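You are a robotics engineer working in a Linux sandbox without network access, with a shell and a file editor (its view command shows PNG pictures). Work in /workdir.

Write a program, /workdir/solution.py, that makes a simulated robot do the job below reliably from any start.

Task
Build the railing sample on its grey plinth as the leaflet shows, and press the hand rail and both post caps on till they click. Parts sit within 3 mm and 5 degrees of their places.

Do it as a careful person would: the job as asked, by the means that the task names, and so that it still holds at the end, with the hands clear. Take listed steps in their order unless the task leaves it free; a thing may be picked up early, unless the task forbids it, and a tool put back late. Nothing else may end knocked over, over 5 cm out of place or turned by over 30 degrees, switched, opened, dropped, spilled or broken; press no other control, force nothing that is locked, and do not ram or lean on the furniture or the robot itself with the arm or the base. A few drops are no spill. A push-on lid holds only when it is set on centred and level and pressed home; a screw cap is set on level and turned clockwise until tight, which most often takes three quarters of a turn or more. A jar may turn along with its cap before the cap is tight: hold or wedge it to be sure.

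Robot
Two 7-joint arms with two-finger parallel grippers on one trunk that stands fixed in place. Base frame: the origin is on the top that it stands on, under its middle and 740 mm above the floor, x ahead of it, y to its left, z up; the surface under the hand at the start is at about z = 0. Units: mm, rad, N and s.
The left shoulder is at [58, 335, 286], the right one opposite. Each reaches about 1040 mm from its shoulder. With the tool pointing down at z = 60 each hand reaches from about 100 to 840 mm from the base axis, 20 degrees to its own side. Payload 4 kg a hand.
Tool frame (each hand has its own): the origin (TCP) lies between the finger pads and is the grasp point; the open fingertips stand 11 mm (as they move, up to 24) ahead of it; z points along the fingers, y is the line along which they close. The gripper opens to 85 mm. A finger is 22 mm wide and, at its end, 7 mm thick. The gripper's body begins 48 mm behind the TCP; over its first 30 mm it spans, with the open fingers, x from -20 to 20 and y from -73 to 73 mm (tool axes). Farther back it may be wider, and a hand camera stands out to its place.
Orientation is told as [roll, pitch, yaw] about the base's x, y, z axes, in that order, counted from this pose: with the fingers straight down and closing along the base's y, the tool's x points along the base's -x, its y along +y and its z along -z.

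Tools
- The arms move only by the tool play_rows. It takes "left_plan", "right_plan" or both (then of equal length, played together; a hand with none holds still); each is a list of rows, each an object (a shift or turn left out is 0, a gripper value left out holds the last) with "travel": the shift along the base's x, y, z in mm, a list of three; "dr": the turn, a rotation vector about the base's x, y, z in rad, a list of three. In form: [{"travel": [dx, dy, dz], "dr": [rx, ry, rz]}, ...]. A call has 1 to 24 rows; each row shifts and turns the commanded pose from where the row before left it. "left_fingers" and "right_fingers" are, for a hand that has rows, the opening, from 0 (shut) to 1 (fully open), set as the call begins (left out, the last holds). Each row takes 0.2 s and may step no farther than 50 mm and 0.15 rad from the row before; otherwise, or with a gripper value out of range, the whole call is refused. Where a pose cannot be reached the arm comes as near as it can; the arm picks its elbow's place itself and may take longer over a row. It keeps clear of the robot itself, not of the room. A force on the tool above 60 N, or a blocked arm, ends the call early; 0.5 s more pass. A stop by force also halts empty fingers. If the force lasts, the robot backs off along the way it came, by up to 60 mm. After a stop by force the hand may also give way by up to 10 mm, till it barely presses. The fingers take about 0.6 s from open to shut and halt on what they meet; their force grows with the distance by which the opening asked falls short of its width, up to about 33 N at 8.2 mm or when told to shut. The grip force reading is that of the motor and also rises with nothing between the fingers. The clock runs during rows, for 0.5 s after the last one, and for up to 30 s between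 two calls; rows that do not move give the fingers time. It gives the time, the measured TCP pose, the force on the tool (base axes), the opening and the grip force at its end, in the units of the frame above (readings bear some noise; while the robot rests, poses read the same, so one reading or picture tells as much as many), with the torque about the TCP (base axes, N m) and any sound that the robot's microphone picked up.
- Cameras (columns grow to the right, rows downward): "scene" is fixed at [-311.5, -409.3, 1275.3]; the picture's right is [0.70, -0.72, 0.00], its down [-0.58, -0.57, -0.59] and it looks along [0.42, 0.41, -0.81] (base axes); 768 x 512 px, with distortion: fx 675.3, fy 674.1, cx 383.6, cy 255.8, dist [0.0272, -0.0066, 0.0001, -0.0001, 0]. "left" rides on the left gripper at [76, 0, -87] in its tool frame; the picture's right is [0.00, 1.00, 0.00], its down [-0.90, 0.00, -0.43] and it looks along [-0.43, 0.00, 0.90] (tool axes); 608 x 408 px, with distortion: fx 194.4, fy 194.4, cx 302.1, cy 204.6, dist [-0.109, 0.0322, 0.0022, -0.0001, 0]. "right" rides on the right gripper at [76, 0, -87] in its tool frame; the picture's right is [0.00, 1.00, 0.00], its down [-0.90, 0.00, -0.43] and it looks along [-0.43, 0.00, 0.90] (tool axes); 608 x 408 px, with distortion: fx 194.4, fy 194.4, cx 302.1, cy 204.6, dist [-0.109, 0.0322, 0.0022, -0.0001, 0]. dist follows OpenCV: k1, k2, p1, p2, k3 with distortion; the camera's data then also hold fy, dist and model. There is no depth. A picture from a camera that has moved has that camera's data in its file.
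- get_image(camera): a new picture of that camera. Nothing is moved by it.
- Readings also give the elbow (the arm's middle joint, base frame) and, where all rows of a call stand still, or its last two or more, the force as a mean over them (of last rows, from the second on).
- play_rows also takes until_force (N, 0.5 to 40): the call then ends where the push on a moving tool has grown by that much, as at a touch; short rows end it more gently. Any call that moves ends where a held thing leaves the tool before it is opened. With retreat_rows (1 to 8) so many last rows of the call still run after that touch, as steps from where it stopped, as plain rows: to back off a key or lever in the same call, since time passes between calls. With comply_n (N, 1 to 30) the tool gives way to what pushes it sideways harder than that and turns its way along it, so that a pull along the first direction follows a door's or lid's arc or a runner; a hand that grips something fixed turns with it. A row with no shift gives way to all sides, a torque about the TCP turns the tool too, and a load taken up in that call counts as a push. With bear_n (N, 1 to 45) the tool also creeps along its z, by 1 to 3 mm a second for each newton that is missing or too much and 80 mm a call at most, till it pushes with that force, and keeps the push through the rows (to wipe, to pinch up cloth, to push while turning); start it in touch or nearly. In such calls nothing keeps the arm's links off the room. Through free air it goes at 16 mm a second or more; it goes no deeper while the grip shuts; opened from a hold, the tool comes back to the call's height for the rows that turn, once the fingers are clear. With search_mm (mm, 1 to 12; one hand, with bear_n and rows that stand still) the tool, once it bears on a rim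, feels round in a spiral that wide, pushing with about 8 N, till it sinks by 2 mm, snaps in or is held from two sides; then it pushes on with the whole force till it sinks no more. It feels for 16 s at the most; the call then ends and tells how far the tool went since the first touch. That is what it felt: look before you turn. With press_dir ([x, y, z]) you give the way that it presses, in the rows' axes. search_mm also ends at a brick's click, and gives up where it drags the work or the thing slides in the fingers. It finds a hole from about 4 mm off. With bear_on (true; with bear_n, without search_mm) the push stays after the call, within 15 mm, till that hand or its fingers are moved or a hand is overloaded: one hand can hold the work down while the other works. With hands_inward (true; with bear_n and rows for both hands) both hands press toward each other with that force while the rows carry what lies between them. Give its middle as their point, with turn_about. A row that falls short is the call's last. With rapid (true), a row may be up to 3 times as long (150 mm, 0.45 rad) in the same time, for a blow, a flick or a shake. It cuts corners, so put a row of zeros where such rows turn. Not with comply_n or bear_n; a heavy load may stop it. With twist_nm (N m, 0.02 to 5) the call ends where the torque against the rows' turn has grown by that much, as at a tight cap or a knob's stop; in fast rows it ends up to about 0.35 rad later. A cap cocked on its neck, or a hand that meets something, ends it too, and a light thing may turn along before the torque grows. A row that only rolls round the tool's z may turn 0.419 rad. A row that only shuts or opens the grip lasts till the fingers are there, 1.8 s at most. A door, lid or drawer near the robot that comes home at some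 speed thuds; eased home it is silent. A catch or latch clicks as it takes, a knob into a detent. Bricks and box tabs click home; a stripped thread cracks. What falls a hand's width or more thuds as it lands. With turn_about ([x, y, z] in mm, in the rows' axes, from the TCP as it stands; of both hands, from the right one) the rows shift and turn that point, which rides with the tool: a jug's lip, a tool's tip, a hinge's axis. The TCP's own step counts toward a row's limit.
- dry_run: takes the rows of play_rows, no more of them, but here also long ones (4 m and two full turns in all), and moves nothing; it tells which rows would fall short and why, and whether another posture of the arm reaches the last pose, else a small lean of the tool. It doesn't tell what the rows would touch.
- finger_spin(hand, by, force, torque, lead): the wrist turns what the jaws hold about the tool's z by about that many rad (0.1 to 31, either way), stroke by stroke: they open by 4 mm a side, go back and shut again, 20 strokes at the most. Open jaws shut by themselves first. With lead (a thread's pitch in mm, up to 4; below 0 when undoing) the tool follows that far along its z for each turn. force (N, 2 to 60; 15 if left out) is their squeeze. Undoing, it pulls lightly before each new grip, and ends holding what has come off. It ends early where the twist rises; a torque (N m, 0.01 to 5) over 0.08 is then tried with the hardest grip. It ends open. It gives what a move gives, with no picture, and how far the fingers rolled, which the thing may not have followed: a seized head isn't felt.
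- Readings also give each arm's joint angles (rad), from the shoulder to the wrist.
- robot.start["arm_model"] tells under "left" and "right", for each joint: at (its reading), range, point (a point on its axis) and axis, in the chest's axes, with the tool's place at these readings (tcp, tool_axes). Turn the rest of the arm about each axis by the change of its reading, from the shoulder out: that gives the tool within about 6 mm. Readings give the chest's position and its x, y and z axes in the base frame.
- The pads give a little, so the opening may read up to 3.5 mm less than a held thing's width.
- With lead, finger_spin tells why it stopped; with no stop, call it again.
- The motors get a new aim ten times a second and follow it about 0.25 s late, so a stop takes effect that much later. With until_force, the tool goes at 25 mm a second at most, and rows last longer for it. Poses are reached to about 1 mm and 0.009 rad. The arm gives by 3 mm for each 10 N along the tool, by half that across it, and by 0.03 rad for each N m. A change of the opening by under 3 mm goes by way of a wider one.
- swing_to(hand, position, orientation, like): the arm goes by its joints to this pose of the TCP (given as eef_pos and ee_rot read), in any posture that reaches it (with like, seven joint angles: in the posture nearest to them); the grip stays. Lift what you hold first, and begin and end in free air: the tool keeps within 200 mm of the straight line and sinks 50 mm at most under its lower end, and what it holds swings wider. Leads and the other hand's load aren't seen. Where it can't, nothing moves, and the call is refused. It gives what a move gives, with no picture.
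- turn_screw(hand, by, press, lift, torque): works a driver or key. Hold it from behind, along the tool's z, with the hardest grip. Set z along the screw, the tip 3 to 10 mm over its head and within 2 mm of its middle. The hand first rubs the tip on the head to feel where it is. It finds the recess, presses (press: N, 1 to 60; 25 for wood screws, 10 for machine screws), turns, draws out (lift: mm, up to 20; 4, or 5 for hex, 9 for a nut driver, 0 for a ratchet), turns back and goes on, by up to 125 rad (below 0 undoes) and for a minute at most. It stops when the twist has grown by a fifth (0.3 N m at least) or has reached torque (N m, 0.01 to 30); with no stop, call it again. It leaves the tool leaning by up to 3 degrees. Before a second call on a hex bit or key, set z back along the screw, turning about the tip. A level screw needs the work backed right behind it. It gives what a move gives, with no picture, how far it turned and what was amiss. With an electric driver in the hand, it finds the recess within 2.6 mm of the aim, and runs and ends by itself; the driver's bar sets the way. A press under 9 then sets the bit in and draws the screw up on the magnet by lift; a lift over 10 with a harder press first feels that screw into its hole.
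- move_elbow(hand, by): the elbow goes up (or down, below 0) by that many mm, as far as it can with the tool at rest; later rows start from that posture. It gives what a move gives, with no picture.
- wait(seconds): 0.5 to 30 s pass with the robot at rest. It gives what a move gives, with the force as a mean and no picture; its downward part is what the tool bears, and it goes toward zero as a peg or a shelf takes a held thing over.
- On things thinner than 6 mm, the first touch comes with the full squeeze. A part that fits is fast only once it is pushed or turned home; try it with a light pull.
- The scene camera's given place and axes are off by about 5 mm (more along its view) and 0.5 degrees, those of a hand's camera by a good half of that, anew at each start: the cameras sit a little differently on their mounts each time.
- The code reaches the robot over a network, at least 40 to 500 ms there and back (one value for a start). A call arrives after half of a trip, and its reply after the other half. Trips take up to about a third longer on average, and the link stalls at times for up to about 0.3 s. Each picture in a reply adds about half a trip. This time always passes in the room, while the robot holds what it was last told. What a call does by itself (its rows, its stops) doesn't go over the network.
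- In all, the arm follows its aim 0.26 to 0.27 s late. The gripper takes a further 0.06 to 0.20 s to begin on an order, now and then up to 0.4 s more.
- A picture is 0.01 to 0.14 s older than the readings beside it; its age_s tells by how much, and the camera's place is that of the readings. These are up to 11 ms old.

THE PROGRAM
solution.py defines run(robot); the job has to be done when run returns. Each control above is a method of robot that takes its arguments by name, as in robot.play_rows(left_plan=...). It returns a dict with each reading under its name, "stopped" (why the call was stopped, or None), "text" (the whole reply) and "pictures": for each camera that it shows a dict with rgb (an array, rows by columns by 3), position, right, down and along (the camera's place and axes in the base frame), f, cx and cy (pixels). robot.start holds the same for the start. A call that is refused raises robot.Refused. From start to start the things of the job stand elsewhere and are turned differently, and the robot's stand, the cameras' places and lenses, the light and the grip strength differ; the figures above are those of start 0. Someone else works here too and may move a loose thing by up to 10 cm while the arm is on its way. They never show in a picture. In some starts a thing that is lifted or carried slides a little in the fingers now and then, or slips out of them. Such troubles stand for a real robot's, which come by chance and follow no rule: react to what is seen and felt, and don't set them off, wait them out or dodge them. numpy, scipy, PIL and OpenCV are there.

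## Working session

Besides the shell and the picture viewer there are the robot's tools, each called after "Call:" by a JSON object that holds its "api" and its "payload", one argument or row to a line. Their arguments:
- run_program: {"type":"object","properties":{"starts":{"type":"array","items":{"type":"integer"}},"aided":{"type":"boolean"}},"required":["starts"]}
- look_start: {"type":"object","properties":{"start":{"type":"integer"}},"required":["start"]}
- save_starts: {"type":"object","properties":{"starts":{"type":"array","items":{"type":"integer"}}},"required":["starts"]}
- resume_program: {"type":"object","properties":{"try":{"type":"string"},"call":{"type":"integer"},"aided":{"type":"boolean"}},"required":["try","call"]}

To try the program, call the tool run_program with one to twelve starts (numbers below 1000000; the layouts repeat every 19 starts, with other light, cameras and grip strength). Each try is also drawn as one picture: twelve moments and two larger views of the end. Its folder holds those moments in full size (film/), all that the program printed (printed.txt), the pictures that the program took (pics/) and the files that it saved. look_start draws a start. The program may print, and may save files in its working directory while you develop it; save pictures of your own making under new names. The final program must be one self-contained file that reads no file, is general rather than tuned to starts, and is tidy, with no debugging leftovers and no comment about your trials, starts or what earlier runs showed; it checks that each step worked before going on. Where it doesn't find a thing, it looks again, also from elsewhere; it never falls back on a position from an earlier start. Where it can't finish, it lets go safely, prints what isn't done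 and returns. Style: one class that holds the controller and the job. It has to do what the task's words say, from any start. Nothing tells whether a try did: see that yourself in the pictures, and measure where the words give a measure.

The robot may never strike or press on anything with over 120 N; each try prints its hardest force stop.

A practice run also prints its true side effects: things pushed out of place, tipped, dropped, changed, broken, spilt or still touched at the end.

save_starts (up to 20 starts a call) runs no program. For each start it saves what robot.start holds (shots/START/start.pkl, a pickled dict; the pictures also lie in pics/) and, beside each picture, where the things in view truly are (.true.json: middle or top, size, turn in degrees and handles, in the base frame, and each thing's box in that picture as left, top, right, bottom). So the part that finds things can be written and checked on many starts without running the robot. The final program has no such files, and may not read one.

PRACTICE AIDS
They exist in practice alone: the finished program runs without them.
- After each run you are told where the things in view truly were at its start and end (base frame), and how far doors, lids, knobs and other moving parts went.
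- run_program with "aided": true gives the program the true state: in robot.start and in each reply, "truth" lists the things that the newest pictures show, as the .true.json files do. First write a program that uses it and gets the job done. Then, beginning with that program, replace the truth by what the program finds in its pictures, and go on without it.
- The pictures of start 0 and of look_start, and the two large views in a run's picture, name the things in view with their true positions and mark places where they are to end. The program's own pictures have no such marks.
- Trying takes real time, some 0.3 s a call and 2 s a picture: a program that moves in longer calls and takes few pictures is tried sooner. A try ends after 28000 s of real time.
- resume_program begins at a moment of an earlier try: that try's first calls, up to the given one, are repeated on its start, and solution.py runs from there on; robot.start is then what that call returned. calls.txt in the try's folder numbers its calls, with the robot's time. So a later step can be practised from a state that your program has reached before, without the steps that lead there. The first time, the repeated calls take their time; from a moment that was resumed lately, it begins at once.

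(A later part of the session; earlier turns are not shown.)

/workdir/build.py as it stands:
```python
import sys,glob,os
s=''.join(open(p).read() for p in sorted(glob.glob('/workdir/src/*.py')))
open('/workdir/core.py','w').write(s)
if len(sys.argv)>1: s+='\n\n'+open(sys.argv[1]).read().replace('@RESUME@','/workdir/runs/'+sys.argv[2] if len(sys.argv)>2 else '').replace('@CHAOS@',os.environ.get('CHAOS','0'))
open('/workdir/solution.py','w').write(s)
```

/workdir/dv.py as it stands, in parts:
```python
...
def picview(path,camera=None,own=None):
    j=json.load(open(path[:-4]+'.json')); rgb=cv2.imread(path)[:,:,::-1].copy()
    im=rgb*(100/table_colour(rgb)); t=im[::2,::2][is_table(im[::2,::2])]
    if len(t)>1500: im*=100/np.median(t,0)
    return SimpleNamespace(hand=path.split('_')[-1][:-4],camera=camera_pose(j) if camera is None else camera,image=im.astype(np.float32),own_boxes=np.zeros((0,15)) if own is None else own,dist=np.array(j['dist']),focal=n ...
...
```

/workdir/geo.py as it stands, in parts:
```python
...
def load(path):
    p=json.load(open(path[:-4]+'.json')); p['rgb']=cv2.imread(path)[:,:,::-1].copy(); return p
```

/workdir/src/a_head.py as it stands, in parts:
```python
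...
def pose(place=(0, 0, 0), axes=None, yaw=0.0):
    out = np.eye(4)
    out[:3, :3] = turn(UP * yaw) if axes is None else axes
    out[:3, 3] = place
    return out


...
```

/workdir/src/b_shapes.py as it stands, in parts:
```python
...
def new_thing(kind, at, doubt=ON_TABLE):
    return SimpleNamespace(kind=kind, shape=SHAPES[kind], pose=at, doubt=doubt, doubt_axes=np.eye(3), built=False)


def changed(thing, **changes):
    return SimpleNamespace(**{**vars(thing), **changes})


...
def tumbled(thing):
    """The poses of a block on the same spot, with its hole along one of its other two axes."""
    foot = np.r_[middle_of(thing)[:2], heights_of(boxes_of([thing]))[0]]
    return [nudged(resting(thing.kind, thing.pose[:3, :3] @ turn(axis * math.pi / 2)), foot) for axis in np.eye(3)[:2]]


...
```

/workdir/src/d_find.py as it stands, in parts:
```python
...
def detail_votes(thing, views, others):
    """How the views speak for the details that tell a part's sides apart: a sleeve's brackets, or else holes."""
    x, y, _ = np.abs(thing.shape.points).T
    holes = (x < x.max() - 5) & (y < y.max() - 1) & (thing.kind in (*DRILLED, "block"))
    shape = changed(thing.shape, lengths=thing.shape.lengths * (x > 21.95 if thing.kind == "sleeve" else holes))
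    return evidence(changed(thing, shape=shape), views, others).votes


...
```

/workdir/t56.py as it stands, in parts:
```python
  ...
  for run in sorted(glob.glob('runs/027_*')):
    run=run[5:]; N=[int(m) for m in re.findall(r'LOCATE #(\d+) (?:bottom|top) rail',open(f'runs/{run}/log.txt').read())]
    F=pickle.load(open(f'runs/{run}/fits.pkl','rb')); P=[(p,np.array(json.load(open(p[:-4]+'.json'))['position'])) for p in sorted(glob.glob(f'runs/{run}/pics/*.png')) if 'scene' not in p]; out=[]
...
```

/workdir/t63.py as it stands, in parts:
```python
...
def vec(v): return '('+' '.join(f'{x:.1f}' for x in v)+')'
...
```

```bash
cd /workdir; cat src/h_plan.py; cat dv.py; cat t70.py; cat t63.py; cat t31.py
```

```text
    # ------------------------------------------------------------------------ choosing hand and grasp

    def postures(self, hand, tools):
        """The joint angles at these tool poses, or None if the arm cannot go through them in one posture."""
        chain = []
        for tool in tools:
            chain.append(arm_angles(self.shoulder[hand], tool))
            if chain[-1] is None or np.abs(chain[-1] - chain[-2:][0]).max() > 1.2:
                return None
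        return chain

    def leg(self, hand, tools):
        """The tool's poses down to a grasp or a seat, with their cost; None if the arm cannot reach them."""
        chain = self.postures(hand, tools + [raised(tools[-1], 60)])
        if chain is None:
            return None
        crowding = max(0, 300 - math.dist(tools[-1][:2, 3], self.shoulder[other_hand(hand)][:2])) / 30
        failures = sum(distance(tools[-1], tool) < 15 and np.linalg.norm(turn_between(tools[-1], tool)) < 0.15
                       for tool in self.failed)
        return SimpleNamespace(tools=tools, chain=chain, cost=max(map(strain, chain)) + crowding + 3 * failures,
                               opening=None, squeeze=None)

    def finger_room(self, hand, leg, thing, grasp):
        """The widest opening with which the hand can pass along a leg, and the cost of the squeeze."""
        obstacles, width = self.obstacles(hand, but=[thing], other_arm=False), grip_width(thing.kind, grasp)
        for path in (leg.tools[-1:], poses_between(leg.tools + [raised(leg.tools[-1], 60)], 12)):
            chain = self.postures(hand, path)
            if chain is None or self.gap(hand, chain, hand_boxes(width + 1), obstacles) < 2:
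                return None, math.inf
        for slack, cost in ((8, 0), (5, 0.5), (3.5, 1.5), (2.5, 3)):
            boxes = hand_boxes(width + 2 * slack)
            if self.gap(hand, chain, boxes, obstacles) > 2:
                return width + 2 * slack, cost + 6 * (self.hover(hand, path[-1], boxes, obstacles) is None)
        return None, math.inf

    def grip_frame(self, thing):
        """The pose for which a part is gripped: its own, but level for a skirt that hangs askew round its post."""
        seat = thing.kind == "skirt" and self.seat_of(thing)
        if not seat:
            return thing.pose
        level = min((seat.pose @ change for change in symmetries("skirt")),
                    key=lambda at: np.linalg.norm(turn_between(at, thing.pose)))
        return nudged(level, middle_of(thing) - middle_of(changed(thing, pose=level)))

    def options(self, hand, things, seats):
        """All the ways in which this hand can reach one of the things, and then one of the seats."""
        legs = {}
        for thing in things:
            twins = [changed(thing, pose=thing.pose @ change) for change in symmetries(thing.kind)]
            frames = [self.grip_frame(twin) for twin in twins]
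            for cost, grasp in grasps_of(thing.kind, max(frame[2, 2] for frame in frames) > 0.9):
                picks = []
                for twin, frame in zip(twins, frames):
                    tool = frame @ grasp
                    if tool[2, 2] < -0.3 and abs(tool[2, 1]) < (0.3 if thing.kind == "baluster" else 0.55):
                        key = (tool.round(2) + 0.0).tobytes()
                        if key not in legs:
                            legs[key] = self.leg(hand, [raised(tool, 40), tool])
                        picks += [(twin.pose, legs[key])] if legs[key] else []
                for n, (seat, way) in enumerate((seat, way) for seat in seats for way in seat.ways if picks):
                    key = (n, grasp.tobytes())
                    if key not in legs:
                        legs[key] = self.leg(hand, [over_seat(seat, *step) @ grasp for step in way + [(0, 0)]])
                    put = legs[key]
                    for frame, pick in picks if put else ():
                        swings = np.abs(np.diff([self.angles(hand), pick.chain[0], put.chain[0]], axis=0)).max(1).sum()
                        yield SimpleNamespace(hand=hand, thing=thing, frame=frame, grasp=grasp, pick=pick, put=put,
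                                              seat=seat, way=way, onward=None, cost=cost + pick.cost + put.cost
                                              + 0.3 * swings + 0.5 * self.parked[hand])

    def plan(self, things, seats):
        """The best choice of part, seat, hand and grasp, or None if there is none."""
        options = [option for hand in HANDS for option in self.options(hand, things, seats)]
        best, lowest = None, math.inf
        for option in sorted(options, key=lambda option: option.cost):
            hand, cost = option.hand, option.cost
            if cost >= lowest:
                break
            for leg in (option.pick, option.put):
                if cost < lowest and leg.squeeze is None:
                    leg.opening, leg.squeeze = self.finger_room(hand, leg, option.thing, option.grasp)
                cost += leg.squeeze or 0
            if cost < lowest:
                option.room = self.room_for(hand, option.pick.chain + option.put.chain)
                if option.room is not None:
                    best, lowest = option, cost
        return best

    def room_for(self, hand, chain):
        """The room that an arm needs for these postures, or None if the other arm cannot keep out of it."""
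        room = grown(np.vstack([arm_and_hand(self.shoulder[hand], angles) for angles in chain]), 20)
        return None if self.parking(other_hand(hand), room) is None else room

    def standing(self, thing):
        """All that stands on the table besides this thing."""
        return np.vstack([self.room[1:], self.clutter, MAST[:3], *self.base.values(), boxes_of(self.others(thing))])

    def is_bad(self, spot):
        return any(math.dist(spot, bad) < 30 for bad in self.bad_spots)

    def spare_seats(self, thing, rests, near, gap=25):
        """Free places to put a part down in one of these ways, nearest first: for each, its seats in all turns."""
        boxes = self.standing(thing)
        spots = [spot for spot in np.mgrid[150:self.far_x - 80:60, -500:self.far_y - 100:60].reshape(2, -1).T
                 if not self.is_bad(spot)]
        for rest in rests:
            yaws = np.arange(0, 2 * math.pi / (min(thing.shape.turns, 8) if rest[2, 2] > 0.9 else 1), math.pi / 4)
            found = 0
            for spot in sorted(spots, key=lambda spot: math.dist(spot, near)):
                places = [pose((*spot, 0), yaw=yaw) @ rest for yaw in yaws if found < 12]
                places = [place for place in places if clearance(placed(thing.shape.boxes, place), boxes, gap) == gap]
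                if places:
                    found += 1
                    yield [spare_seat(thing.kind, place) for place in places]

    def plan_stopover(self, things, seats):
        """A plan to put a part down where, and how, one of the hands can take it on to its seat."""
        for thing in things:
            here = thing.pose
            rests = [np.eye(4)] + [rest for rest in fallen_poses(thing.kind) if rest[2, 2] > here[2, 2] + 0.5]
            for spares in self.spare_seats(thing, rests, (here[:2, 3] + seats[0].pose[:2, 3]) / 2):
                useful = []
                for spare in spares:
                    thing.pose = spare.pose
                    useful += [spare] if spare.pose[2, 2] < 0.5 or self.plan([thing], seats) else []
                thing.pose = here
                if plan := self.plan([thing], useful):
                    return plan
        return None

    def plan_roll(self, thing):
        """A plan to stand a rail that does not show its holes on an edge, so that it rolls on the same way; or None."""
        if on_its_side(thing):
            if thing.pose[:3, 2] @ self.rolling < 0:
                thing.pose = thing.pose @ flip(thing.kind)
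            on_edge = raised(resting(thing.kind, turn((0.6, 0, 0))), 3)
            for spares in self.spare_seats(thing, [on_edge], thing.pose[:2, 3]):
                if plan := self.plan([thing], spares):
                    return plan
        return None

    def plan_handover(self, thing):
        """A plan to hold an upturned hand rail on end in the air, for the other hand to take it; or None."""
        if thing.kind != "hand rail" or thing.pose[2, 2] > -0.8:
            return None
        for x, y, z, side in itertools.product((400, 500, 300), (0, 100, -100), (380, 430), (1, -1)):
            on_end = pose((x, y, z), turn(UP * side * math.pi / 2) @ turn((0, math.pi / 2, 0)))
            if clearance(placed(thing.shape.boxes, on_end), self.standing(thing)) > 25:
                plan = self.plan([thing], [spare_seat(thing.kind, on_end)])
                if plan and (onward := self.takeover(plan)):
                    return changed(plan, onward=onward)
        return None

    def takeover(self, plan):
        """A grasp by which the other hand can take the part over at the end of a plan, with its opening; or None."""
        hand, kind = other_hand(plan.hand), plan.thing.kind
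        giver = arm_angles(self.shoulder[plan.hand], plan.put.tools[-1])
        obstacles = np.vstack([self.obstacles(hand, [plan.thing], other_arm=False),
                               arm_boxes(self.shoulder[plan.hand], giver),
                               placed(hand_boxes(plan.put.opening), plan.put.tools[-1])])
        for pitch, offset, change in itertools.product((0.8, -0.8), (45, -45), symmetries(kind)):
            grasp, opening = change @ grasp_pose(kind, pitch, offset), HOLDS[kind][0] + 16
            tool = plan.seat.pose @ grasp
            chain = tool[2, 2] < -0.3 and self.postures(hand, poses_between([backed(tool, 80), tool], 20))
            if chain and self.gap(hand, chain, hand_boxes(opening), obstacles) > 6:
                return SimpleNamespace(grasp=grasp, opening=opening)
        return None

    def can_grip(self, thing, without=None):
        """Whether a hand can get round a part where it is, or could if another were not there."""
        everything, self.things = self.things, self.others(without)
        plan, self.things = self.plan([thing], [spare_seat(thing.kind, thing.pose)]), everything
        return plan is not None

    def neighbours(self, thing, gap):
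        """The loose parts within this gap of a part, other than balusters that stand in their rack."""
        return [other for other in self.others(thing, *self.built()) if other.kind in HOLDS
                and clearance(boxes_of([other]), boxes_of([thing]), gap) < gap
                and not (other.kind == "baluster" and other.pose[2, 2] > 0.99)]

    def plan_aside(self, things):
        """A plan to move one of these parts to a free place, lying about as it does now; or None."""
        for thing, gap in itertools.product(things, (110, 60)):
            for spares in self.spare_seats(thing, rests_of(thing)[:1], thing.pose[:2, 3], gap):
                if plan := self.plan([thing], spares):
                    return plan
        return None

    def plan_clearing(self, thing):
        """A plan to move a loose part aside that keeps the hands from this one, or None."""
        if self.can_grip(thing):
            return None
        return self.plan_aside([other for other in self.neighbours(thing, 200) if self.can_grip(thing, other)])

    def plan_put_down(self):
        """A plan to put the held part down, turned as little as may be."""
        hand, thing, grasp = self.hand, self.held, inverse(self.in_hand)
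        for spares in self.spare_seats(thing, rests_of(thing), thing.pose[:2, 3]):
            seats = [changed(spare, pose=spare.pose @ change) for spare in spares for change in symmetries(thing.kind)]
            for seat in sorted(seats, key=lambda seat: np.linalg.norm(turn_between(thing.pose, seat.pose)))[:8]:
                put = self.leg(hand, [over_seat(seat, *step) @ grasp for step in seat.ways[0] + [(10, 0)]])
                if put:
                    put.opening, _ = self.finger_room(hand, put, thing, grasp)
                if put and put.opening:
                    return SimpleNamespace(hand=hand, seat=seat, way=seat.ways[0], put=put)
        return None

    def plan_drag(self, thing):
        """A plan to draw a part to where it can be gripped, or at least into the open; or None."""
        boxes, around, here, ways = boxes_of([thing]), self.standing(thing), thing.pose, []
        around = around[corners_of(around)[..., 2].max(1) > heights_of(boxes)[0] + 3]
        for bearing, length in itertools.product(np.arange(12) * math.pi / 6, (50, 100)):
            shift = turn(UP * bearing)[:, 0] * length
            gaps = [clearance(placed(boxes, pose(shift * share)), around, 60) for share in np.linspace(0, 1, 12)]
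            if min(gaps) > min(gaps[0], 3) - 1.5 and here[0, 3] + shift[0] > min(here[0, 3] - 1, 40):
                thing.pose = nudged(here, shift)
                hopeless = 2 * self.is_bad(middle_of(thing)[:2]) + (not self.can_grip(thing))
                ways.append((100 * hopeless + length / 2 - gaps[-1], shift))
        thing.pose = here
        for _, shift in sorted(ways, key=lambda way: way[0]):
            for _, hand, leg in sorted(self.drags(thing, shift), key=lambda option: option[0]):
                chain = self.postures(hand, poses_between(leg.tools + [raised(leg.tools[-1], 60)], 12))
                if chain and self.gap(hand, chain, hand_boxes(0), self.obstacles(hand, [thing], other_arm=False)) > 2:
                    room = self.room_for(hand, leg.chain)
                    if room is not None:
                        return SimpleNamespace(hand=hand, thing=thing, leg=leg, room=room)
        return None

    def drags(self, thing, shift):
        """The ways to shift a part with the shut fingertips in it, or on it behind its middle, as (cost, hand, leg)."""
        leads = (0, 16) if thing.kind == "skirt" else (-HOLDS[thing.kind][0] / 4,)
        low = np.r_[middle_of(thing)[:2], max(5, heights_of(boxes_of([thing]))[1] - 14)]
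        for hand, yaw, pitch, lead in itertools.product(HANDS, np.arange(8) * math.pi / 4,
                                                        (0, 0.3, -0.3, 0.6, -0.6, 0.8, -0.8), leads):
            axes = turn(UP * yaw) @ turn((0, pitch, 0)) @ DOWN_AXES
            tool = pose(low + lead * unit(shift) - axes @ (-11 * np.sign(axes[2, 0]), 0, finger_reach(0)), axes)
            if leg := self.leg(hand, [raised(tool, 40), tool, nudged(tool, shift)]):
                yield leg.cost + 4 * abs(pitch) + lead / 8, hand, leg

    def hover(self, hand, tool, carried, obstacles):
        """The nearest pose over this one, or else aslant from it, from which hand and load can swing away; or None."""
        slants = [unit(turn(UP * k * math.pi / 4) @ (1, 0, rise)) for rise in (1.5, 0.4) for k in range(8)]
        for way in [UP] + slants:
            gaps = []
            for length in range(0, 260, 20):
                above = nudged(tool, way * length)
                chain = self.postures(hand, [tool, above])
                gaps.append(self.gap(hand, chain[1:], carried, obstacles) if chain else -math.inf)
                if gaps[-1] > MARGIN:
                    return above
                if not chain or gaps[-1] < min(2, gaps[0] - 3):
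                    break
        return None

    def free_over(self, hand, tool):
        """The pose from which the hand, as it is now, comes down to this one; the same, if there is none better."""
        above = self.hover(hand, tool, self.carried(hand), self.obstacles(hand))
        return tool if above is None else above

    def approach(self, hand, tool):
        """Swing to a free pose over this one, and come down to it on a straight line."""
        above = self.free_over(hand, tool)
        angles = arm_angles(self.shoulder[hand], above)
        if angles is None:
            raise Trouble("the place is out of reach")
        self.travel(hand, angles)
        if above[2, 3] > tool[2, 3]:
            self.settle(hand, tool)

    def bring(self, goal):
        """Carry the held part to a pose: level, slowly and low if there is such a way, else by swings."""
        hand, thing, grasp = self.hand, self.held, inverse(self.in_hand)
        carried, obstacles = self.carried(hand), self.obstacles(hand)
        there, track = arm_angles(self.shoulder[hand], goal @ grasp), None
        spin = turn_between(thing.pose, goal)
        if there is not None and math.dist(thing.pose[2, :3], goal[2, :3]) < 0.1:
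            roll = (there - self.angles(hand)) @ [1, 0, 0, 0, 0, 0, -1]
            track = low_track(thing.kind, self.aim[hand] @ self.in_hand, goal, roll + wrap(spin[2] - roll),
                              placed(carried, grasp), np.vstack([obstacles, grown(self.base[hand], 12)]),
                              lambda at: arm_angles(self.shoulder[hand], at @ grasp))
        chain = track and self.postures(hand, poses_between([at @ grasp for at in track[1:-1]], 15))
        if not (chain and self.gap(hand, chain, carried, obstacles) > 4
                and self.follow(hand, [at @ grasp for at in track[1:]])):
            self.withdraw(hand, 15)
            self.approach(hand, goal @ grasp)

    def withdraw(self, hand, rise):
        """Go straight up by that much, and on till the hand and its load are in free air."""
        up = raised(self.tool(hand), np.clip(CEILING - self.tool(hand)[2, 3], 1, rise))
        free = self.free_over(hand, up)
        for goal in [up, free] if math.dist(up[:2, 3], free[:2, 3]) > 1 else [free]:
            if self.slide(hand, goal, step=12):
                raise Trouble(f"the {hand} hand was stopped on its way up")
import core
from core import *
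import pickle,sys,time,json,functools,geo
from mont import mont
np.set_printoptions(precision=2,suppress=True,linewidth=200)
class Fake:
    class Refused(Exception): pass
    def __init__(s,i): s.start=geo.st(i%19); s.n=0; s.t=0
def loadv(n,run='007'):
    V,fx,fy=pickle.load(open(f'runs/{run}_start{n}/views.pkl','rb'))
    for v in V:
        im=v.image.astype(np.float32); v.image=im*(100/np.median(im[is_table(im)],0)).astype(np.float32)
    return V,fx,fy
def draw(view,things,sc=1,crop=None):
    im=cv2.resize(view.image[:,:,::-1].clip(0,255).astype(np.uint8),None,fx=sc,fy=sc,interpolation=cv2.INTER_CUBIC)
    boxes=boxes_of(things)
    for t in things:
        e=visible_edges(view,t,boxes)
        for u in e.pixels: cv2.circle(im,tuple(((u+.5)*sc*16-8).astype(int)),12,(0,0,255),-1,cv2.LINE_AA,4)
    if crop: im=im[crop[1]*sc:crop[3]*sc,crop[0]*sc:crop[2]*sc]
    return im
NAMES={'post skirt':'skirt','post sleeve':'sleeve','foot block':'block','amber post light':'light','thick bottom rail':'bottom rail','silver top rail':'top rail'}
def truth_err(i,things):
    out=[]
    for t in json.load(open(f'/workdir/shots/{i%19}/pics/000_scene.true.json'))['things']:
        k=NAMES.get(t['name'])
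        if not k: continue
        c=[(np.linalg.norm(apply(x.pose,[7 if k=='sleeve' else 0,0,0])[:2]-t['centre'][:2]),math.degrees(wrap(yaw_of(x.pose)-math.radians(t['yaw']),2*math.pi/x.shape.turns))) for x in things if x.kind==k]
        d,a=min(c) if c else (999,0)
        out.append((k,round(d,1),round(a)))
    return out
import glob,os
def picview(path,camera=None,own=None):
    j=json.load(open(path[:-4]+'.json')); rgb=cv2.imread(path)[:,:,::-1].copy()
    im=rgb*(100/table_colour(rgb)); t=im[::2,::2][is_table(im[::2,::2])]
    if len(t)>1500: im*=100/np.median(t,0)
    return SimpleNamespace(hand=path.split('_')[-1][:-4],camera=camera_pose(j) if camera is None else camera,image=im.astype(np.float32),own_boxes=np.zeros((0,15)) if own is None else own,dist=np.array(j['dist']),focal=np.array([j['f'],j['fy']]),centre=np.array([j['cx'],j['cy']]))
def fitviews(run):
    F=pickle.load(open(f'runs/{run}/fits.pkl','rb')); P=[(p,np.array(json.load(open(p[:-4]+'.json'))['position'])) for p in sorted(glob.glob(f'runs/{run}/pics/*.png')) if 'scene' not in p]
    out=[]
    for n,kind,cam,own,T in F:
        c=[(np.linalg.norm(x-cam[:3,3]),abs(int(os.path.basename(p)[:3])-n),p) for p,x in P]
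        p=min(c)[2]
        out.append((n,kind,picview(p,cam,own),[new_thing(k,a) for k,a in T]))
    return out
def loadb(path):
    b=RailingBuilder.__new__(RailingBuilder); vars(b).update(pickle.load(open(path,'rb')))
    for t in b.things: t.shape=SHAPES[t.kind]
    for k,v in dict(width=0,rolling=np.zeros(3),regrips=0,bad_spots=[]).items(): vars(b).setdefault(k,v)
    return b
def callviews(run,b,n0,n1,width=44):
    out=[]
    for p in sorted(glob.glob(f'runs/{run}/pics/*.png')):
        if 'scene' in p: continue
        out.append(p)
    return out
import re
def states(run): return sorted(glob.glob(f'runs/{run}/state_*.pkl'),key=lambda f:int(re.search(r'state_(\d+)',f)[1]))
def surveyviews(run,b,mounts=None,limit=99):
    V=[]
    for p in sorted(p for p in glob.glob(f'runs/{run}/pics/*.png') if 'scene' not in p):
        v=picview(p)
        if v.camera[2,3]<380 and '000_' not in p or len(V)>=limit: break
        tool=v.camera@inverse(b.camera_seat); v.own_boxes=np.vstack([placed(finger_boxes(85),tool),MAST,*b.base.values()])
        if mounts: v.camera=v.camera@mounts[v.hand]
        V.append(v)
    return V
from t63 import *
from t31 import put
for a in sys.argv[1:]:
    run,n=a.split(':'); n=int(n); b,V,area=loadlook(run,n); old=list(b.things); t0=time.process_time()
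    b.find([k for k in KIT if k!='leaflet'],V,area,0.52,fallen=True); b.check_blocks(V); b.clicked=False
    print(a,f'{time.process_time()-t0:.0f}s',[(x.kind,vec(middle_of(x)),vec(x.pose[:3,2]),round(math.degrees(yaw_of(x.pose)))) for x in b.things if not any(x is o for o in old)],[(t.built,round(math.degrees(yaw_of(t.pose)))) for t in b.all_of('block')])
    def carry(p):
        print('   carry',p.thing.kind,p.hand,'grasp',vec(p.grasp[:3,3]),vec(p.pick.tools[-1][:3,2]),'to',vec(p.seat.pose[:3,3]),vec(p.seat.pose[2,:3]),f'cost {p.cost:.1f}',p.pick.opening,p.put.opening,f'{time.process_time()-t0:.0f}s')
        p.thing.pose=p.seat.pose; p.thing.built=bool(p.seat.host); put(b,other_hand(p.hand),b.parking(other_hand(p.hand),p.room)); put(b,p.hand,p.put.chain[0])
    b.carry=carry
    try:
        for _ in range(3):
            b.add_part(next(part for part,*_ in STEPS if b.open_seats(part)))
    except Exception as e: print('   ',repr(e))
    sys.stdout.flush()
from dv import *
cv2.setNumThreads(1)
def loadlook(run,n):
    st=[s for s in states(run) if int(re.search(r'state_(\d+)',s)[1])<=n][-1]
    b=loadb(st); V,area,T=pickle.load(open(f'runs/{run}/look_{n}.pkl','rb'))
    for v in V: v.image=v.image.astype(np.float32)
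    for t in T:
        t.shape=SHAPES[t.kind]
        for d in (ON_TABLE,LEANING):
            if np.array_equal(t.doubt,d): t.doubt=d
    b.things=T
    return b,V,area
def vec(v): return '('+' '.join(f'{x:.1f}' for x in v)+')'
if __name__=='__main__':
  for a in sys.argv[1:]:
    run,n=a.split(':'); n=int(n); b,V,area=loadlook(run,n); old=list(b.things); miss=b.missing(); t=time.process_time()
    b.find([k for k in KIT if k!='leaflet'],V,area,0.62,fallen=True)
    print(a,miss,len(V),f'{time.process_time()-t:.0f}s',[(x.kind,vec(middle_of(x)),vec(x.pose[:3,2]),round(math.degrees(yaw_of(x.pose))),round(evidence(x,nearest_views(V,x),b.others(x)).merit,2)) for x in b.things if not any(x is o for o in old)],flush=True)
from dv import *
cv2.setNumThreads(1)
def put(b,hand,q):
    T=arm_frames(b.shoulder[hand],q)[2]; b.aim[hand]=T; b.state[hand+'_joint angles']=q*JOINT_SIGNS[hand]; b.state[hand+'_eef_pos']=T[:3,3]; b.state[hand+'_ee_rot']=Rotation.from_matrix(T[:3,:3]@DOWN_AXES).as_euler('xyz')
def dry(b):
    out=[]
    while kind:=next((k for k,*_ in STEPS if b.open_seats(k)),None):
        seats=b.open_seats(kind); things=[t for t in b.all_of(kind) if not t.built]
        if not things: out.append(kind+':MISSING'); break
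        p=b.plan(things,seats) or b.plan_clearing(things[0]) or b.plan_stopover(things,seats)
        if p is None: t,s=things[0],seats[0]; out.append(f'{kind}:NONE@{t.pose[:2,3].round()}')
        else:
            t,s=p.thing,p.seat
            if not s.host or p.cost>9: out.append(f'{t.kind}{"" if s.host else " STOP"+str(s.pose[:2,3])}:{p.cost:.0f}')
            put(b,other_hand(p.hand),b.parking(other_hand(p.hand),p.room)); put(b,p.hand,p.put.chain[0])
        t.pose=s.pose; t.built=bool(s.host)
        if len(out)>12: break
    return out
if __name__=='__main__':
  for run in sys.argv[1:]:
    i=int(run[9:]); b=loadb(states(run)[0]); V=surveyviews(run,b,None,14)
    b.room[1,0]=b.far_x+55
    b.mounts={h:np.eye(4) for h in HANDS}; b.clutter=np.array([slab(0,290,2000)]); b.things=[]; b.mirages=[]
    b.views=V; rounds=[]; b.sweep=lambda *a:(rounds.append(1),[])[1]; b.slide=lambda *a,**k:None
    t=time.process_time(); b.survey(); t=time.process_time()-t
    sup=[evidence(x,sorted(V,key=lambda v:distance(v.camera,x.pose))[:7],b.others(x)).support for x in b.things if x.kind!='baluster']
    E=truth_err(i,b.things); err=[d for k,d,a in E if d<20]
    print(run,len(V),'rounds',len(rounds),f'{t:.0f}s sup {np.mean(sup):.2f} min {min(sup):.2f} err {np.sqrt(np.mean(np.square(err))):.2f}',[e for e in E if e[1]>3 or abs(e[2])>3],b.missing(),[(t.pose-b.things[0].pose)[:2,3].round() for t in b.all_of('leaflet')],len(b.clutter),*[f"{m[:3,3].round(1)}{np.degrees(turn_between(np.eye(4),m)).round(1)}" for h,m in b.mounts.items()])
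    pickle.dump({k:v for k,v in vars(b).items() if k not in('views','sweep','slide')},open(f'v/sv{i}.pkl','wb'))
    print('     ',dry(b),flush=True)
```

```bash
cd /workdir; cat x_dev.py; cat t65.py; cat t71.py; ls runs | tail -50; ls runs/032_start116/*.pkl | tr '\n' ' '
```

```text
import pickle,time,traceback,os
np.set_printoptions(precision=1,suppress=True,linewidth=220)
RESUME='@RESUME@'
LOG=None
CHAOS=@CHAOS@
def log(*a):
    print(*a,file=LOG); LOG.flush()
def vec(v): return '('+' '.join(f'{x:.1f}' for x in v)+')'
def rel(a,b):
    d=inverse(a)@b; return vec(d[:3,3])+vec(np.degrees(Rotation.from_matrix(d[:3,:3]).as_rotvec()))
class Dev(RailingBuilder):
    n=0
    def call(self,control,**a):
        self.n+=1; robot=self.robot; outer=self
        class R:
            Refused=robot.Refused
            def __getattr__(s,name):
                def f(**a):
                    try: r=getattr(robot,name)(**a)
                    except robot.Refused as e: log(f'  #{outer.n} REFUSED',name,str(e)[:100],a.get('position')); raise
                    outer.note(name,a,r); return r
                return f
        self.robot=R()
        try: return super().call(control,**a)
        finally: self.robot=robot
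    def note(self,control,a,r):
        h=a.get('hand') or a.get('camera') or ('left' if 'left_plan' in a else 'right')
        if control=='get_image': return
        extra={k.replace('until_force','uf').replace(h+'_',''):(round(v*85) if 'fingers' in k else v) for k,v in a.items() if 'plan' not in k and k not in('hand','position','orientation','like','press_dir')}
        if h+'_plan' in a and 'fingers' not in extra: extra['d']=vec(np.sum([x.get('travel',[0,0,0]) for x in a[h+'_plan']],0))
        known=[k for k in r if k!='text']
        notes=[l[:170] for l in r['text'].split('\n') if (l.split(':')[0] not in known or 'click' in l or 'heard' in l or 'sound' in l) and not l.startswith('stopped')]
        st=(r['stopped'] or ''); st='TOUCH' if 'as much as was asked' in st else st.split('): ')[-1][:90]
        log(f"  #{self.n} {r['clock']:.0f}s {'sw' if control=='swing_to' else ''} {h[0]}",' '.join(f'{k}={v}' for k,v in extra.items()),'>',vec(r[h+'_eef_pos']),'F'+vec(r[h+'_contact_force']),'w',r[h+'_width'],st,*notes)
    def fit(self,thing,view,doubt,others,*a,**k):
        r=super().fit(thing,view,doubt,others,*a,**k); t=changed(thing,pose=thing.pose if r is None else r); e=evidence(t,[view],others)
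        log(f'  #{self.n} fit',thing.kind,'FAILED' if r is None else rel(thing.pose,r),f'sup {e.support:.2f} gaps {2*(e.support-e.presence):.2f} seen {e.seen:.0f}')
        self.pics.append((self.n,thing.kind,view.camera,view.own_boxes,[(t.kind,t.pose)]+[(x.kind,x.pose) for x in self.things if x is not thing]))
        return r
    def save(self):
        d={k:v for k,v in vars(self).items() if k not in('robot','views','pics','state')}
        d['state']={k:v for k,v in self.state.items() if k not in('pictures','truth')}
        pickle.dump(d,open(f'state_{self.n}.pkl','wb'))
    def stand_clear(self):
        log('END',sum(t.built for t in self.things)); self.save(); super().stand_clear()
    def add_part(self,kind):
        try: super().add_part(kind)
        except Trouble as e:
            if str(e).startswith('no ') or 'drawn' in str(e): log(f'TROUBLE #{self.n}',e); self.save()
            raise
    def recover(self):
        try: super().recover()
        except Trouble as e: log(f'TROUBLE #{self.n} in recovery',e); self.save(); raise
    def all_found(self):
        log('MISSING',self.missing()); return super().all_found()
    def survey(self):
        if RESUME: return
        super().survey(); log('SURVEY',[(t.kind,t.pose[:2,3].round(1).tolist(),round(math.degrees(yaw_of(t.pose)),1)) for t in self.things if t.kind!='baluster'],len(self.clutter),'cpu',time.process_time())
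    def look_again(self):
        old=list(self.things); log(f'LOOK #{self.n}',np.array(self.doubtful).round().tolist()); self.save(); super().look_again()
        log('FOUND',[(t.kind,vec(apply(t.pose,t.shape.inner.mean(0))),vec(t.pose[:3,2])) for t in self.things if not any(t is o for o in old)])
    def find(self,kinds,views,area,least=0.45,fallen=False):
        if fallen: pickle.dump(([changed(v,image=v.image.clip(0,255).astype(np.uint8),open=None) for v in views],area,self.things),open(f'look_{self.n}.pkl','wb'))
        return super().find(kinds,views,area,least,fallen)
    def withdraw(self,hand,rise):
        if self.held is not None: log('SWINGCARRY',self.held.kind)
        return super().withdraw(hand,rise)
    def probe(self,seat):
        a=seat.pose; h=self.height_over(seat); r=super().probe(seat); log(f'PROBE #{self.n} {self.held.kind} at {h:.1f}',r,rel(a,seat.pose)); return r
    def check_hold(self,view):
        a=self.in_hand; st=still_there(view,self.marks) if self.marks else -1; r=super().check_hold(view)
        log(f'SLID #{self.n}' if r else f'HOLD #{self.n}',self.held.kind,f'still {st:.2f}',r,rel(a,self.in_hand))
        return r
    drop=None; dropped=()
    def follow(self,hand,tools,**g):
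        if self.held is not None and self.drop is not None and len(tools)>3 and not g:
            T=poses_between([self.aim[hand]]+tools,15); f=self.drop; self.drop=None
            super().follow(hand,T[1:max(2,int(len(T)*f))]); t=self.held; self.held=None
            self.fingers(hand,HOLDS[t.kind][0]+6); self.lose(t); log('DROP',t.kind,vec(t.pose[:3,3])); raise Trouble('test drop')
        return super().follow(hand,tools,**g)
    def carry(self,plan):
        k=plan.thing.kind; key=(k,len(self.open_seats(k))); self.drop=None
        if CHAOS and key not in self.dropped:
            self.dropped+=(key,)
            if RNG.random()<CHAOS*{'baluster':0.6,'light':1.5,'cap':1.5}.get(k,1): self.drop=RNG.uniform(0.55,1.02)
        self.save(); z=plan.grasp[:3,2]
        log(f'PICK #{self.n}',plan.thing.kind,plan.hand,vec(plan.thing.pose[:3,3]),'pitch',round(math.copysign(math.acos(max(-1,min(1,-z[2]))),plan.grasp[2,0]),2),'open',plan.pick.opening,plan.put.opening,'to',vec(plan.seat.pose[:3,3]),f'cost {plan.cost:.1f} cpu',round(time.process_time()))
        try: super().carry(plan)
        except Trouble as e: log(f'TROUBLE #{self.n}',e,'at',vec(self.tool(self.hand)[:3,3])); raise
    def set_on(self,plan):
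        t=self.held; self.last=None
        try: super().set_on(plan)
        finally:
            if self.last is not None: log(f'SITS #{self.n}',t.kind,rel(plan.seat.host.pose@plan.seat.offset,self.last),t.built)
    def locate(self,thing,view):
        r=super().locate(thing,view); log(f'LOCATE #{self.n}',thing.kind,None if r is None else rel(thing.pose,r),round(detail_votes(changed(thing,pose=thing.pose if r is None else r),[view],self.others(thing)),1)); return r
    def let_go(self,plan):
        t=self.held; r=super().let_go(plan); self.last=t.pose; return r
    def set_down(self,plan):
        log(f'SETDOWN #{self.n}',self.held.kind,vec(plan.seat.pose[:3,3]),vec(plan.seat.pose[2,:3])); super().set_down(plan)
    def tip_over(self,plan):
        log(f'TIP #{self.n}',self.held.kind,vec(self.held.pose[:3,3]),vec(self.held.pose[:3,2])); self.snap('scene'); super().tip_over(plan)
    def drag(self,plan):
        log(f'DRAG #{self.n}',plan.thing.kind,plan.hand,[vec(t[:3,3]) for t in plan.leg.tools],vec(plan.leg.tools[0][:3,2])); super().drag(plan)
    def insert(self,seat):
        r=super().insert(seat); log(f'INSERT #{self.n}',self.held.kind,r,rel(seat.pose,self.held.pose),'clicked',self.clicked); return r
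def run(robot):
    global LOG,RNG
    RNG=np.random.default_rng(int(robot.start['pictures']['scene']['rgb'].sum()) if not RESUME else 1)
    LOG=open('log.txt','w')
    if RESUME:
        b=Dev.__new__(Dev); vars(b).update(pickle.load(open(RESUME,'rb'))); b.robot=robot
        for t in b.things: t.shape=SHAPES[t.kind]
        for k,v in dict(width=0,rolling=np.zeros(3),regrips=0,bad_spots=[],misread=np.eye(4),marks=None).items(): vars(b).setdefault(k,v)
    else: b=Dev(robot)
    b.pics=[]
    try: b.do_job()
    except Exception as e: log(traceback.format_exc()); print('ERR',e)
    pickle.dump(b.pics,open('fits.pkl','wb'))
    print('built',sum(t.built for t in b.things),'cpu',round(time.process_time()))
from t63 import *
run,n=sys.argv[1].split(':'); b,V,area=loadlook(run,int(n)); kind=b.missing()[0]
flat = [thing for thing in b.things if thing.kind not in ("leaflet", "sleeve", "baluster")]
for view in V: view.open = unblocked(view, b.others(*flat), flat)
maps_at = functools.cache(lambda z: plan_maps(V, area, z))
G=b.fallen_guesses(kind,maps_at,area,4); R=[]
for g in G:
    p0=middle_of(g); e=b.weigh(g,V,b.things); R.append((e.merit-b.misgivings(g),e,g,p0))
R.sort(key=lambda r:-r[0]); print(len(G))
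for m,e,g,p0 in R[:12]: print(f'{m:.2f} merit {e.merit:.2f} pres {e.presence:.2f} sup {e.support:.2f} seen {e.seen:.0f}',vec(p0),vec(middle_of(g)),vec(g.pose[:3,0]),vec(g.pose[:3,2]),b.has_room(g))
near=nearest_views(V,R[0][2])[:4]
mont([draw(changed(v,image=v.image*1.2),[R[0][2]]) for v in near],2,'v/m.png',1.2)
from t63 import *
half=int(sys.argv[1]); jobs=[]
for d in sorted(glob.glob('runs/03[01]_*')):
    run=d.split('/')[1]; L=open(d+'/log.txt').read().split('\n'); looks=sorted(int(re.search(r'look_(\d+)',f)[1]) for f in glob.glob(d+'/look_*.pkl'))
    starts=[(i,int(re.match(r'LOOK #(\d+)',l)[1])) for i,l in enumerate(L) if l.startswith('LOOK')]
    for i,n in starts:
        end=next((l for l in L[i+1:] if l.startswith(('FOUND','TROUBLE'))),'')
        nxt=min([m for j,m in starts if m>n]+[99999]); mine=[m for m in looks if n<=m<nxt]
        if end.startswith('FOUND [(') and mine: jobs.append((run,mine[-1],len(mine),end[6:]))
print(len(jobs))
for run,n,k,was in jobs[half::2]:
    b,V,area=loadlook(run,n); old=list(b.things); t=time.process_time()
    b.find([k for k in KIT if k!='leaflet'],V,area,max(0.45,(0.67,0.62,0.57)[min(k,3)-1]-0.05*(b.searches+1)),fallen=True); b.check_blocks(V)
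    now=[(x.kind,apply(x.pose,x.shape.inner.mean(0)),x.pose[:3,2]) for x in b.things if not any(x is o for o in old)]
    W=[(a,np.array(p.strip('()').split(),float)) for a,p,z in eval(was)]
    same=len(W)==len(now) and all(any(a==c and np.linalg.norm(p-q)<4 for c,q,z in now) for a,p in W)
    print(run,n,f'{time.process_time()-t:.0f}s','same' if same else f'DIFF {was} -> {[(a,vec(p),vec(z)) for a,p,z in now]}',[t.built for t in b.all_of('block')] if b.open_seats('bottom rail') else '',flush=True)
027_start87
027_start88
027_start89
027_start90
027_start91
028_start86
029_start100
029_start101
029_start102
029_start103
029_start92
029_start93
029_start94
029_start95
029_start96
029_start97
029_start98
029_start99
030_start104
030_start105
030_start106
030_start107
030_start108
030_start109
030_start110
030_start111
030_start112
030_start113
030_start114
030_start115
031_start116
031_start117
031_start118
031_start119
031_start120
031_start121
031_start122
031_start123
031_start124
031_start125
032_start116
032_start120
032_start121
032_start122
032_start125
032_start126
032_start127
032_start128
032_start129
032_start130
runs/032_start116/fits.pkl runs/032_start116/look_1034.pkl runs/032_start116/look_1050.pkl runs/032_start116/look_153.pkl runs/032_start116/look_166.pkl runs/032_start116/look_299.pkl runs/032_start116/look_50.pkl runs/032_start116/look_522.pkl runs/032_start116/look_538.pkl runs/032_start116/look_587.pkl runs/032_start116/look_603.pkl runs/032_start116/look_620.pkl runs/032_start116/look_638.pkl runs/032_start116/look_672.pkl runs/032_start116/look_690.pkl runs/032_start116/look_708.pkl runs/032_start116/look_733.pkl runs/032_start116/look_751.pkl runs/032_start116/look_766.pkl runs/032_start116/look_784.pkl runs/032_start116/look_803.pkl runs/032_start116/look_823.pkl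 runs/032_start116/look_840.pkl runs/032_start116/look_858.pkl runs/032_start116/look_878.pkl runs/032_start116/look_916.pkl runs/032_start116/look_936.pkl runs/032_start116/look_954.pkl runs/032_start116/state_1026.pkl runs/032_start116/state_103.pkl runs/032_start116/state_1056.pkl runs/032_start116/state_130.pkl runs/032_start116/state_145.pkl runs/032_start116/state_153.pkl runs/032_start116/state_158.pkl runs/032_start116/state_166.pkl runs/032_start116/state_193.pkl runs/032_start116/state_220.pkl runs/032_start116/state_25.pkl runs/032_start116/state_278.pkl runs/032_start116/state_291.pkl runs/032_start116/state_299.pkl runs/032_start116/state_323.pkl runs/032_start116/state_351.pkl runs/032_start116/state_377.pkl runs/032_start116/state_400.pkl runs/032_start116/state_42.pkl runs/032_start116/state_426.pkl runs/032_start116/state_449.pkl runs/032_start116/state_471.pkl runs/032_start116/state_496.pkl runs/032_start116/state_50.pkl runs/032_start116/state_514.pkl runs/032_start116/state_538.pkl runs/032_start116/state_563.pkl runs/032_start116/state_579.pkl runs/032_start116/state_611.pkl runs/032_start116/state_612.pkl runs/032_start116/state_638.pkl runs/032_start116/state_664.pkl runs/032_start116/state_681.pkl runs/032_start116/state_682.pkl runs/032_start116/state_742.pkl runs/032_start116/state_743.pkl runs/032_start116/state_757.pkl runs/032_start116/state_758.pkl runs/032_start116/state_78.pkl runs/032_start116/state_794.pkl runs/032_start116/state_795.pkl runs/032_start116/state_814.pkl runs/032_start116/state_815.pkl runs/032_start116/state_831.pkl runs/032_start116/state_832.pkl runs/032_start116/state_868.pkl runs/032_start116/state_869.pkl runs/032_start116/state_878.pkl runs/032_start116/state_907.pkl runs/032_start116/state_927.pkl runs/032_start116/state_928.pkl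 runs/032_start116/state_944.pkl runs/032_start116/state_945.pkl runs/032_start116/state_954.pkl 
```

```bash
cd /workdir; python build.py >/dev/null; cat > t73.py <<'E'
from t63 import *
# block hole check on logged views
runs=sys.argv[1:]
for run in runs:
    try: F=pickle.load(open(f'runs/{run}/fits.pkl','rb'))
    except Exception as e: print(run,e); continue
    if not any(k=='block' for n,k,*_ in F): continue
    log=open(f'runs/{run}/log.txt').read()
    loc={int(m[1]) for m in re.finditer(r'#(\d+)[^\n]*LOCATE block',log)}
    P=[(p,np.array(json.load(open(p[:-4]+'.json'))['position'])) for p in sorted(glob.glob(f'runs/{run}/pics/*.png')) if 'scene' not in p]
    out=[]
    for n,kind,cam,own,T in F:
        if kind!='block' or (loc and n not in loc): continue
        p=min((np.linalg.norm(x-cam[:3,3]),abs(int(os.path.basename(p)[:3])-n),p) for p,x in P)[2]
        view=picview(p,cam,own); things=[new_thing(k,a) for k,a in T]; t=things[0]
        if t.kind!='block': continue
        v=[detail_votes(changed(t,pose=at),[view],things[1:]) for at in [t.pose]+tumbled(t)]
        out.append(f'#{n} z{t.pose[2,2]:.0f} {vec(v)}'+(' FLIP' if max(v[1:])>v[0]+0.5 else ''))
    print(run,*out,flush=True)
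E
grep -m5 "LOCATE" runs/032_start121/log.txt; time python t73.py 032_start121 032_start120
```

```text
LOCATE #28 skirt (-0.9 0.3 0.0)(-0.0 -0.0 0.0) -0.0
LOCATE #50 skirt (0.1 0.8 0.0)(-0.0 0.0 0.0) -0.0
LOCATE #76 skirt (-0.9 0.4 0.0)(-0.0 -0.0 0.0) -0.0
LOCATE #91 skirt (0.7 -1.2 0.0)(-0.0 -0.0 0.0) -0.0
LOCATE #98 skirt (-1.3 -0.9 0.0)(0.0 0.0 -0.3) -0.0
032_start121 #120 z1 (3.4 -1.0 -0.0) #124 z1 (3.5 -0.6 -0.0) #135 z1 (3.0 -0.5 -0.0) #140 z1 (3.3 0.6 -0.0) #145 z1 (2.0 -1.8 -0.0) #162 z1 (-1.6 -0.0 0.3) FLIP #166 z1 (1.3 -0.0 -0.8) #248 z1 (-0.3 -0.0 -2.3) #248 z1 (-1.2 -0.0 -2.2) FLIP #253 z1 (-1.9 -0.0 -0.4) FLIP #258 z1 (-2.3 -0.0 0.6) FLIP #262 z1 (-1.4 -0.0 0.3) FLIP #349 z1 (-1.7 -0.0 0.0) FLIP #356 z1 (-1.4 -0.7 -0.0) FLIP #362 z1 (-1.7 -1.4 -0.0) FLIP #380 z1 (3.5 -0.9 -0.0) #384 z1 (4.2 -0.4 -0.0) #395 z1 (3.0 -0.3 -0.0)
032_start120 #85 z1 (3.3 -0.0 -1.2) #89 z1 (3.3 -0.0 -1.7) #101 z1 (3.0 -0.0 -0.3) #105 z1 (2.9 0.1 -0.0) #111 z1 (3.3 -1.9 -0.0) #126 z1 (2.9 -0.6 -0.0)
real	0m1.630s
user	0m1.229s
sys	0m0.160s
```

```bash
cd /workdir; sed -i "s/r'#(\\\\d+)\[^\\\\n\]\*LOCATE block'/r'LOCATE #(\\\\d+) block'/" t73.py; grep -n "loc=" t73.py; time python t73.py $(ls runs | grep -E '^0(2[4-8]|3[012])_')
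```

```text
9:    loc={int(m[1]) for m in re.finditer(r'LOCATE #(\d+) block',log)}Traceback (most recent call last):
  File "/workdir/t73.py", line 14, in <module>
    p=min((np.linalg.norm(x-cam[:3,3]),abs(int(os.path.basename(p)[:3])-n),p) for p,x in P)[2]
      ~~~^^^^^^^^^^^^^^^^^^^^^^^^^^^^^^^^^^^^^^^^^^^^^^^^^^^^^^^^^^^^^^^^^^^^^^^^^^^^^^^^^^
ValueError: min() iterable argument is empty

real	0m0.326s
user	0m0.490s
sys	0m0.029s
```

```bash
cd /workdir; grep -E "PICK|DROP|TROUBLE|FOUND|LOOK|DRAG" runs/032_start116/log.txt | tail -52 | head -24 | cut -c1-220; time python t70.py 032_start116:603 032_start116:587
```

```text
LOOK #612 [[254.0, 107.0]]
FOUND [('hand rail', '(251.5 152.6 12.3)', '(-0.0 0.0 1.0)')]
PICK #638 hand rail left (251.5 152.6 -0.0) pitch 0.2 open 58 58 to (386.5 69.3 176.5) cost 1.9 cpu 313
TROUBLE #656 the hand rail has slid in the fingers at (386.7 69.0 261.7)
LOOK #664 [[273.0, 98.0]]
FOUND [('hand rail', '(273.2 100.7 8.9)', '(-0.0 -0.0 -1.0)')]
DRAG #672 hand rail right ['(273.2 90.2 71.4)', '(273.2 90.2 31.4)', '(273.2 140.2 31.4)'] (0.0 0.0 -1.0)
TROUBLE #681 the hand rail had to be drawn into the open
LOOK #682 [[273.0, 101.0]]
FOUND [('hand rail', '(273.2 143.7 8.9)', '(-0.0 -0.0 -1.0)')]
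DRAG #733 hand rail right ['(273.2 154.2 71.4)', '(273.2 154.2 31.4)', '(273.2 104.2 31.4)'] (0.0 0.0 -1.0)
TROUBLE #742 the hand rail had to be drawn into the open
LOOK #743 [[273.0, 144.0]]
FOUND [('hand rail', '(271.9 95.3 8.9)', '(-0.0 -0.0 -1.0)')]
DRAG #751 hand rail right ['(271.9 105.8 71.4)', '(271.9 105.8 31.4)', '(271.9 55.8 31.4)'] (0.0 0.0 -1.0)
TROUBLE #757 the hand rail had to be drawn into the open
LOOK #758 [[272.0, 95.0]]
FOUND [('hand rail', '(271.8 51.8 8.9)', '(-0.0 0.0 -1.0)')]
DRAG #784 hand rail right ['(271.8 62.3 71.4)', '(271.8 62.3 31.4)', '(271.8 12.3 31.4)'] (0.0 0.0 -1.0)
TROUBLE #794 the hand rail had to be drawn into the open
LOOK #795 [[272.0, 52.0]]
FOUND [('hand rail', '(271.2 1.7 8.9)', '(-0.0 -0.0 -1.0)')]
DRAG #803 hand rail left ['(271.2 12.2 71.4)', '(271.2 12.2 31.4)', '(271.2 -37.8 31.4)'] (0.0 0.0 -1.0)
TROUBLE #814 the hand rail had to be drawn into the open
032_start116:603 36s [('hand rail', '(253.1 110.1 10.6)', '(-0.0 0.0 -1.0)', 100)] [(True, 90), (True, 90)]
   carry hand rail right grasp (0.0 0.0 -10.4) (-0.0 0.0 -1.0) to (400.0 0.0 380.0) (-1.0 0.0 0.0) cost 2.3 51.0 51.0 36s
   carry hand rail left grasp (-6.5 0.0 30.1) (-0.0 -0.9 -0.4) to (386.7 68.8 176.5) (-0.0 -0.0 1.0) cost 2.9 58 58 36s
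   carry light left grasp (0.0 0.0 38.4) (0.0 -0.0 -1.0) to (386.6 -81.2 210.5) (-0.0 -0.0 1.0) cost 0.3 60 60 36s
032_start116:587 21s [('hand rail', '(252.1 110.2 10.6)', '(-0.0 0.0 -1.0)', 101), ('light', '(174.8 97.4 20.5)', '(0.0 0.0 1.0)', 40)] [(True, 90), (True, 90)]
   carry hand rail right grasp (0.0 0.0 -10.4) (-0.0 0.0 -1.0) to (400.0 0.0 380.0) (-1.0 0.0 0.0) cost 2.3 51.0 51.0 21s
   carry hand rail left grasp (-6.5 0.0 30.1) (-0.0 -0.9 -0.4) to (386.7 68.8 176.5) (-0.0 -0.0 1.0) cost 2.9 58 58 21s
   carry light left grasp (0.0 0.0 38.4) (0.0 0.0 -1.0) to (386.7 -81.2 210.5) (-0.0 -0.0 1.0) cost 0.3 60 60 21s/workdir/core.py:2215: UserWarning: Gimbal lock detected. Setting third angle to zero since it is not possible to uniquely determine all angles.
  self.carry(plan)

real	0m57.837s
user	0m57.602s
sys	0m0.212s
```

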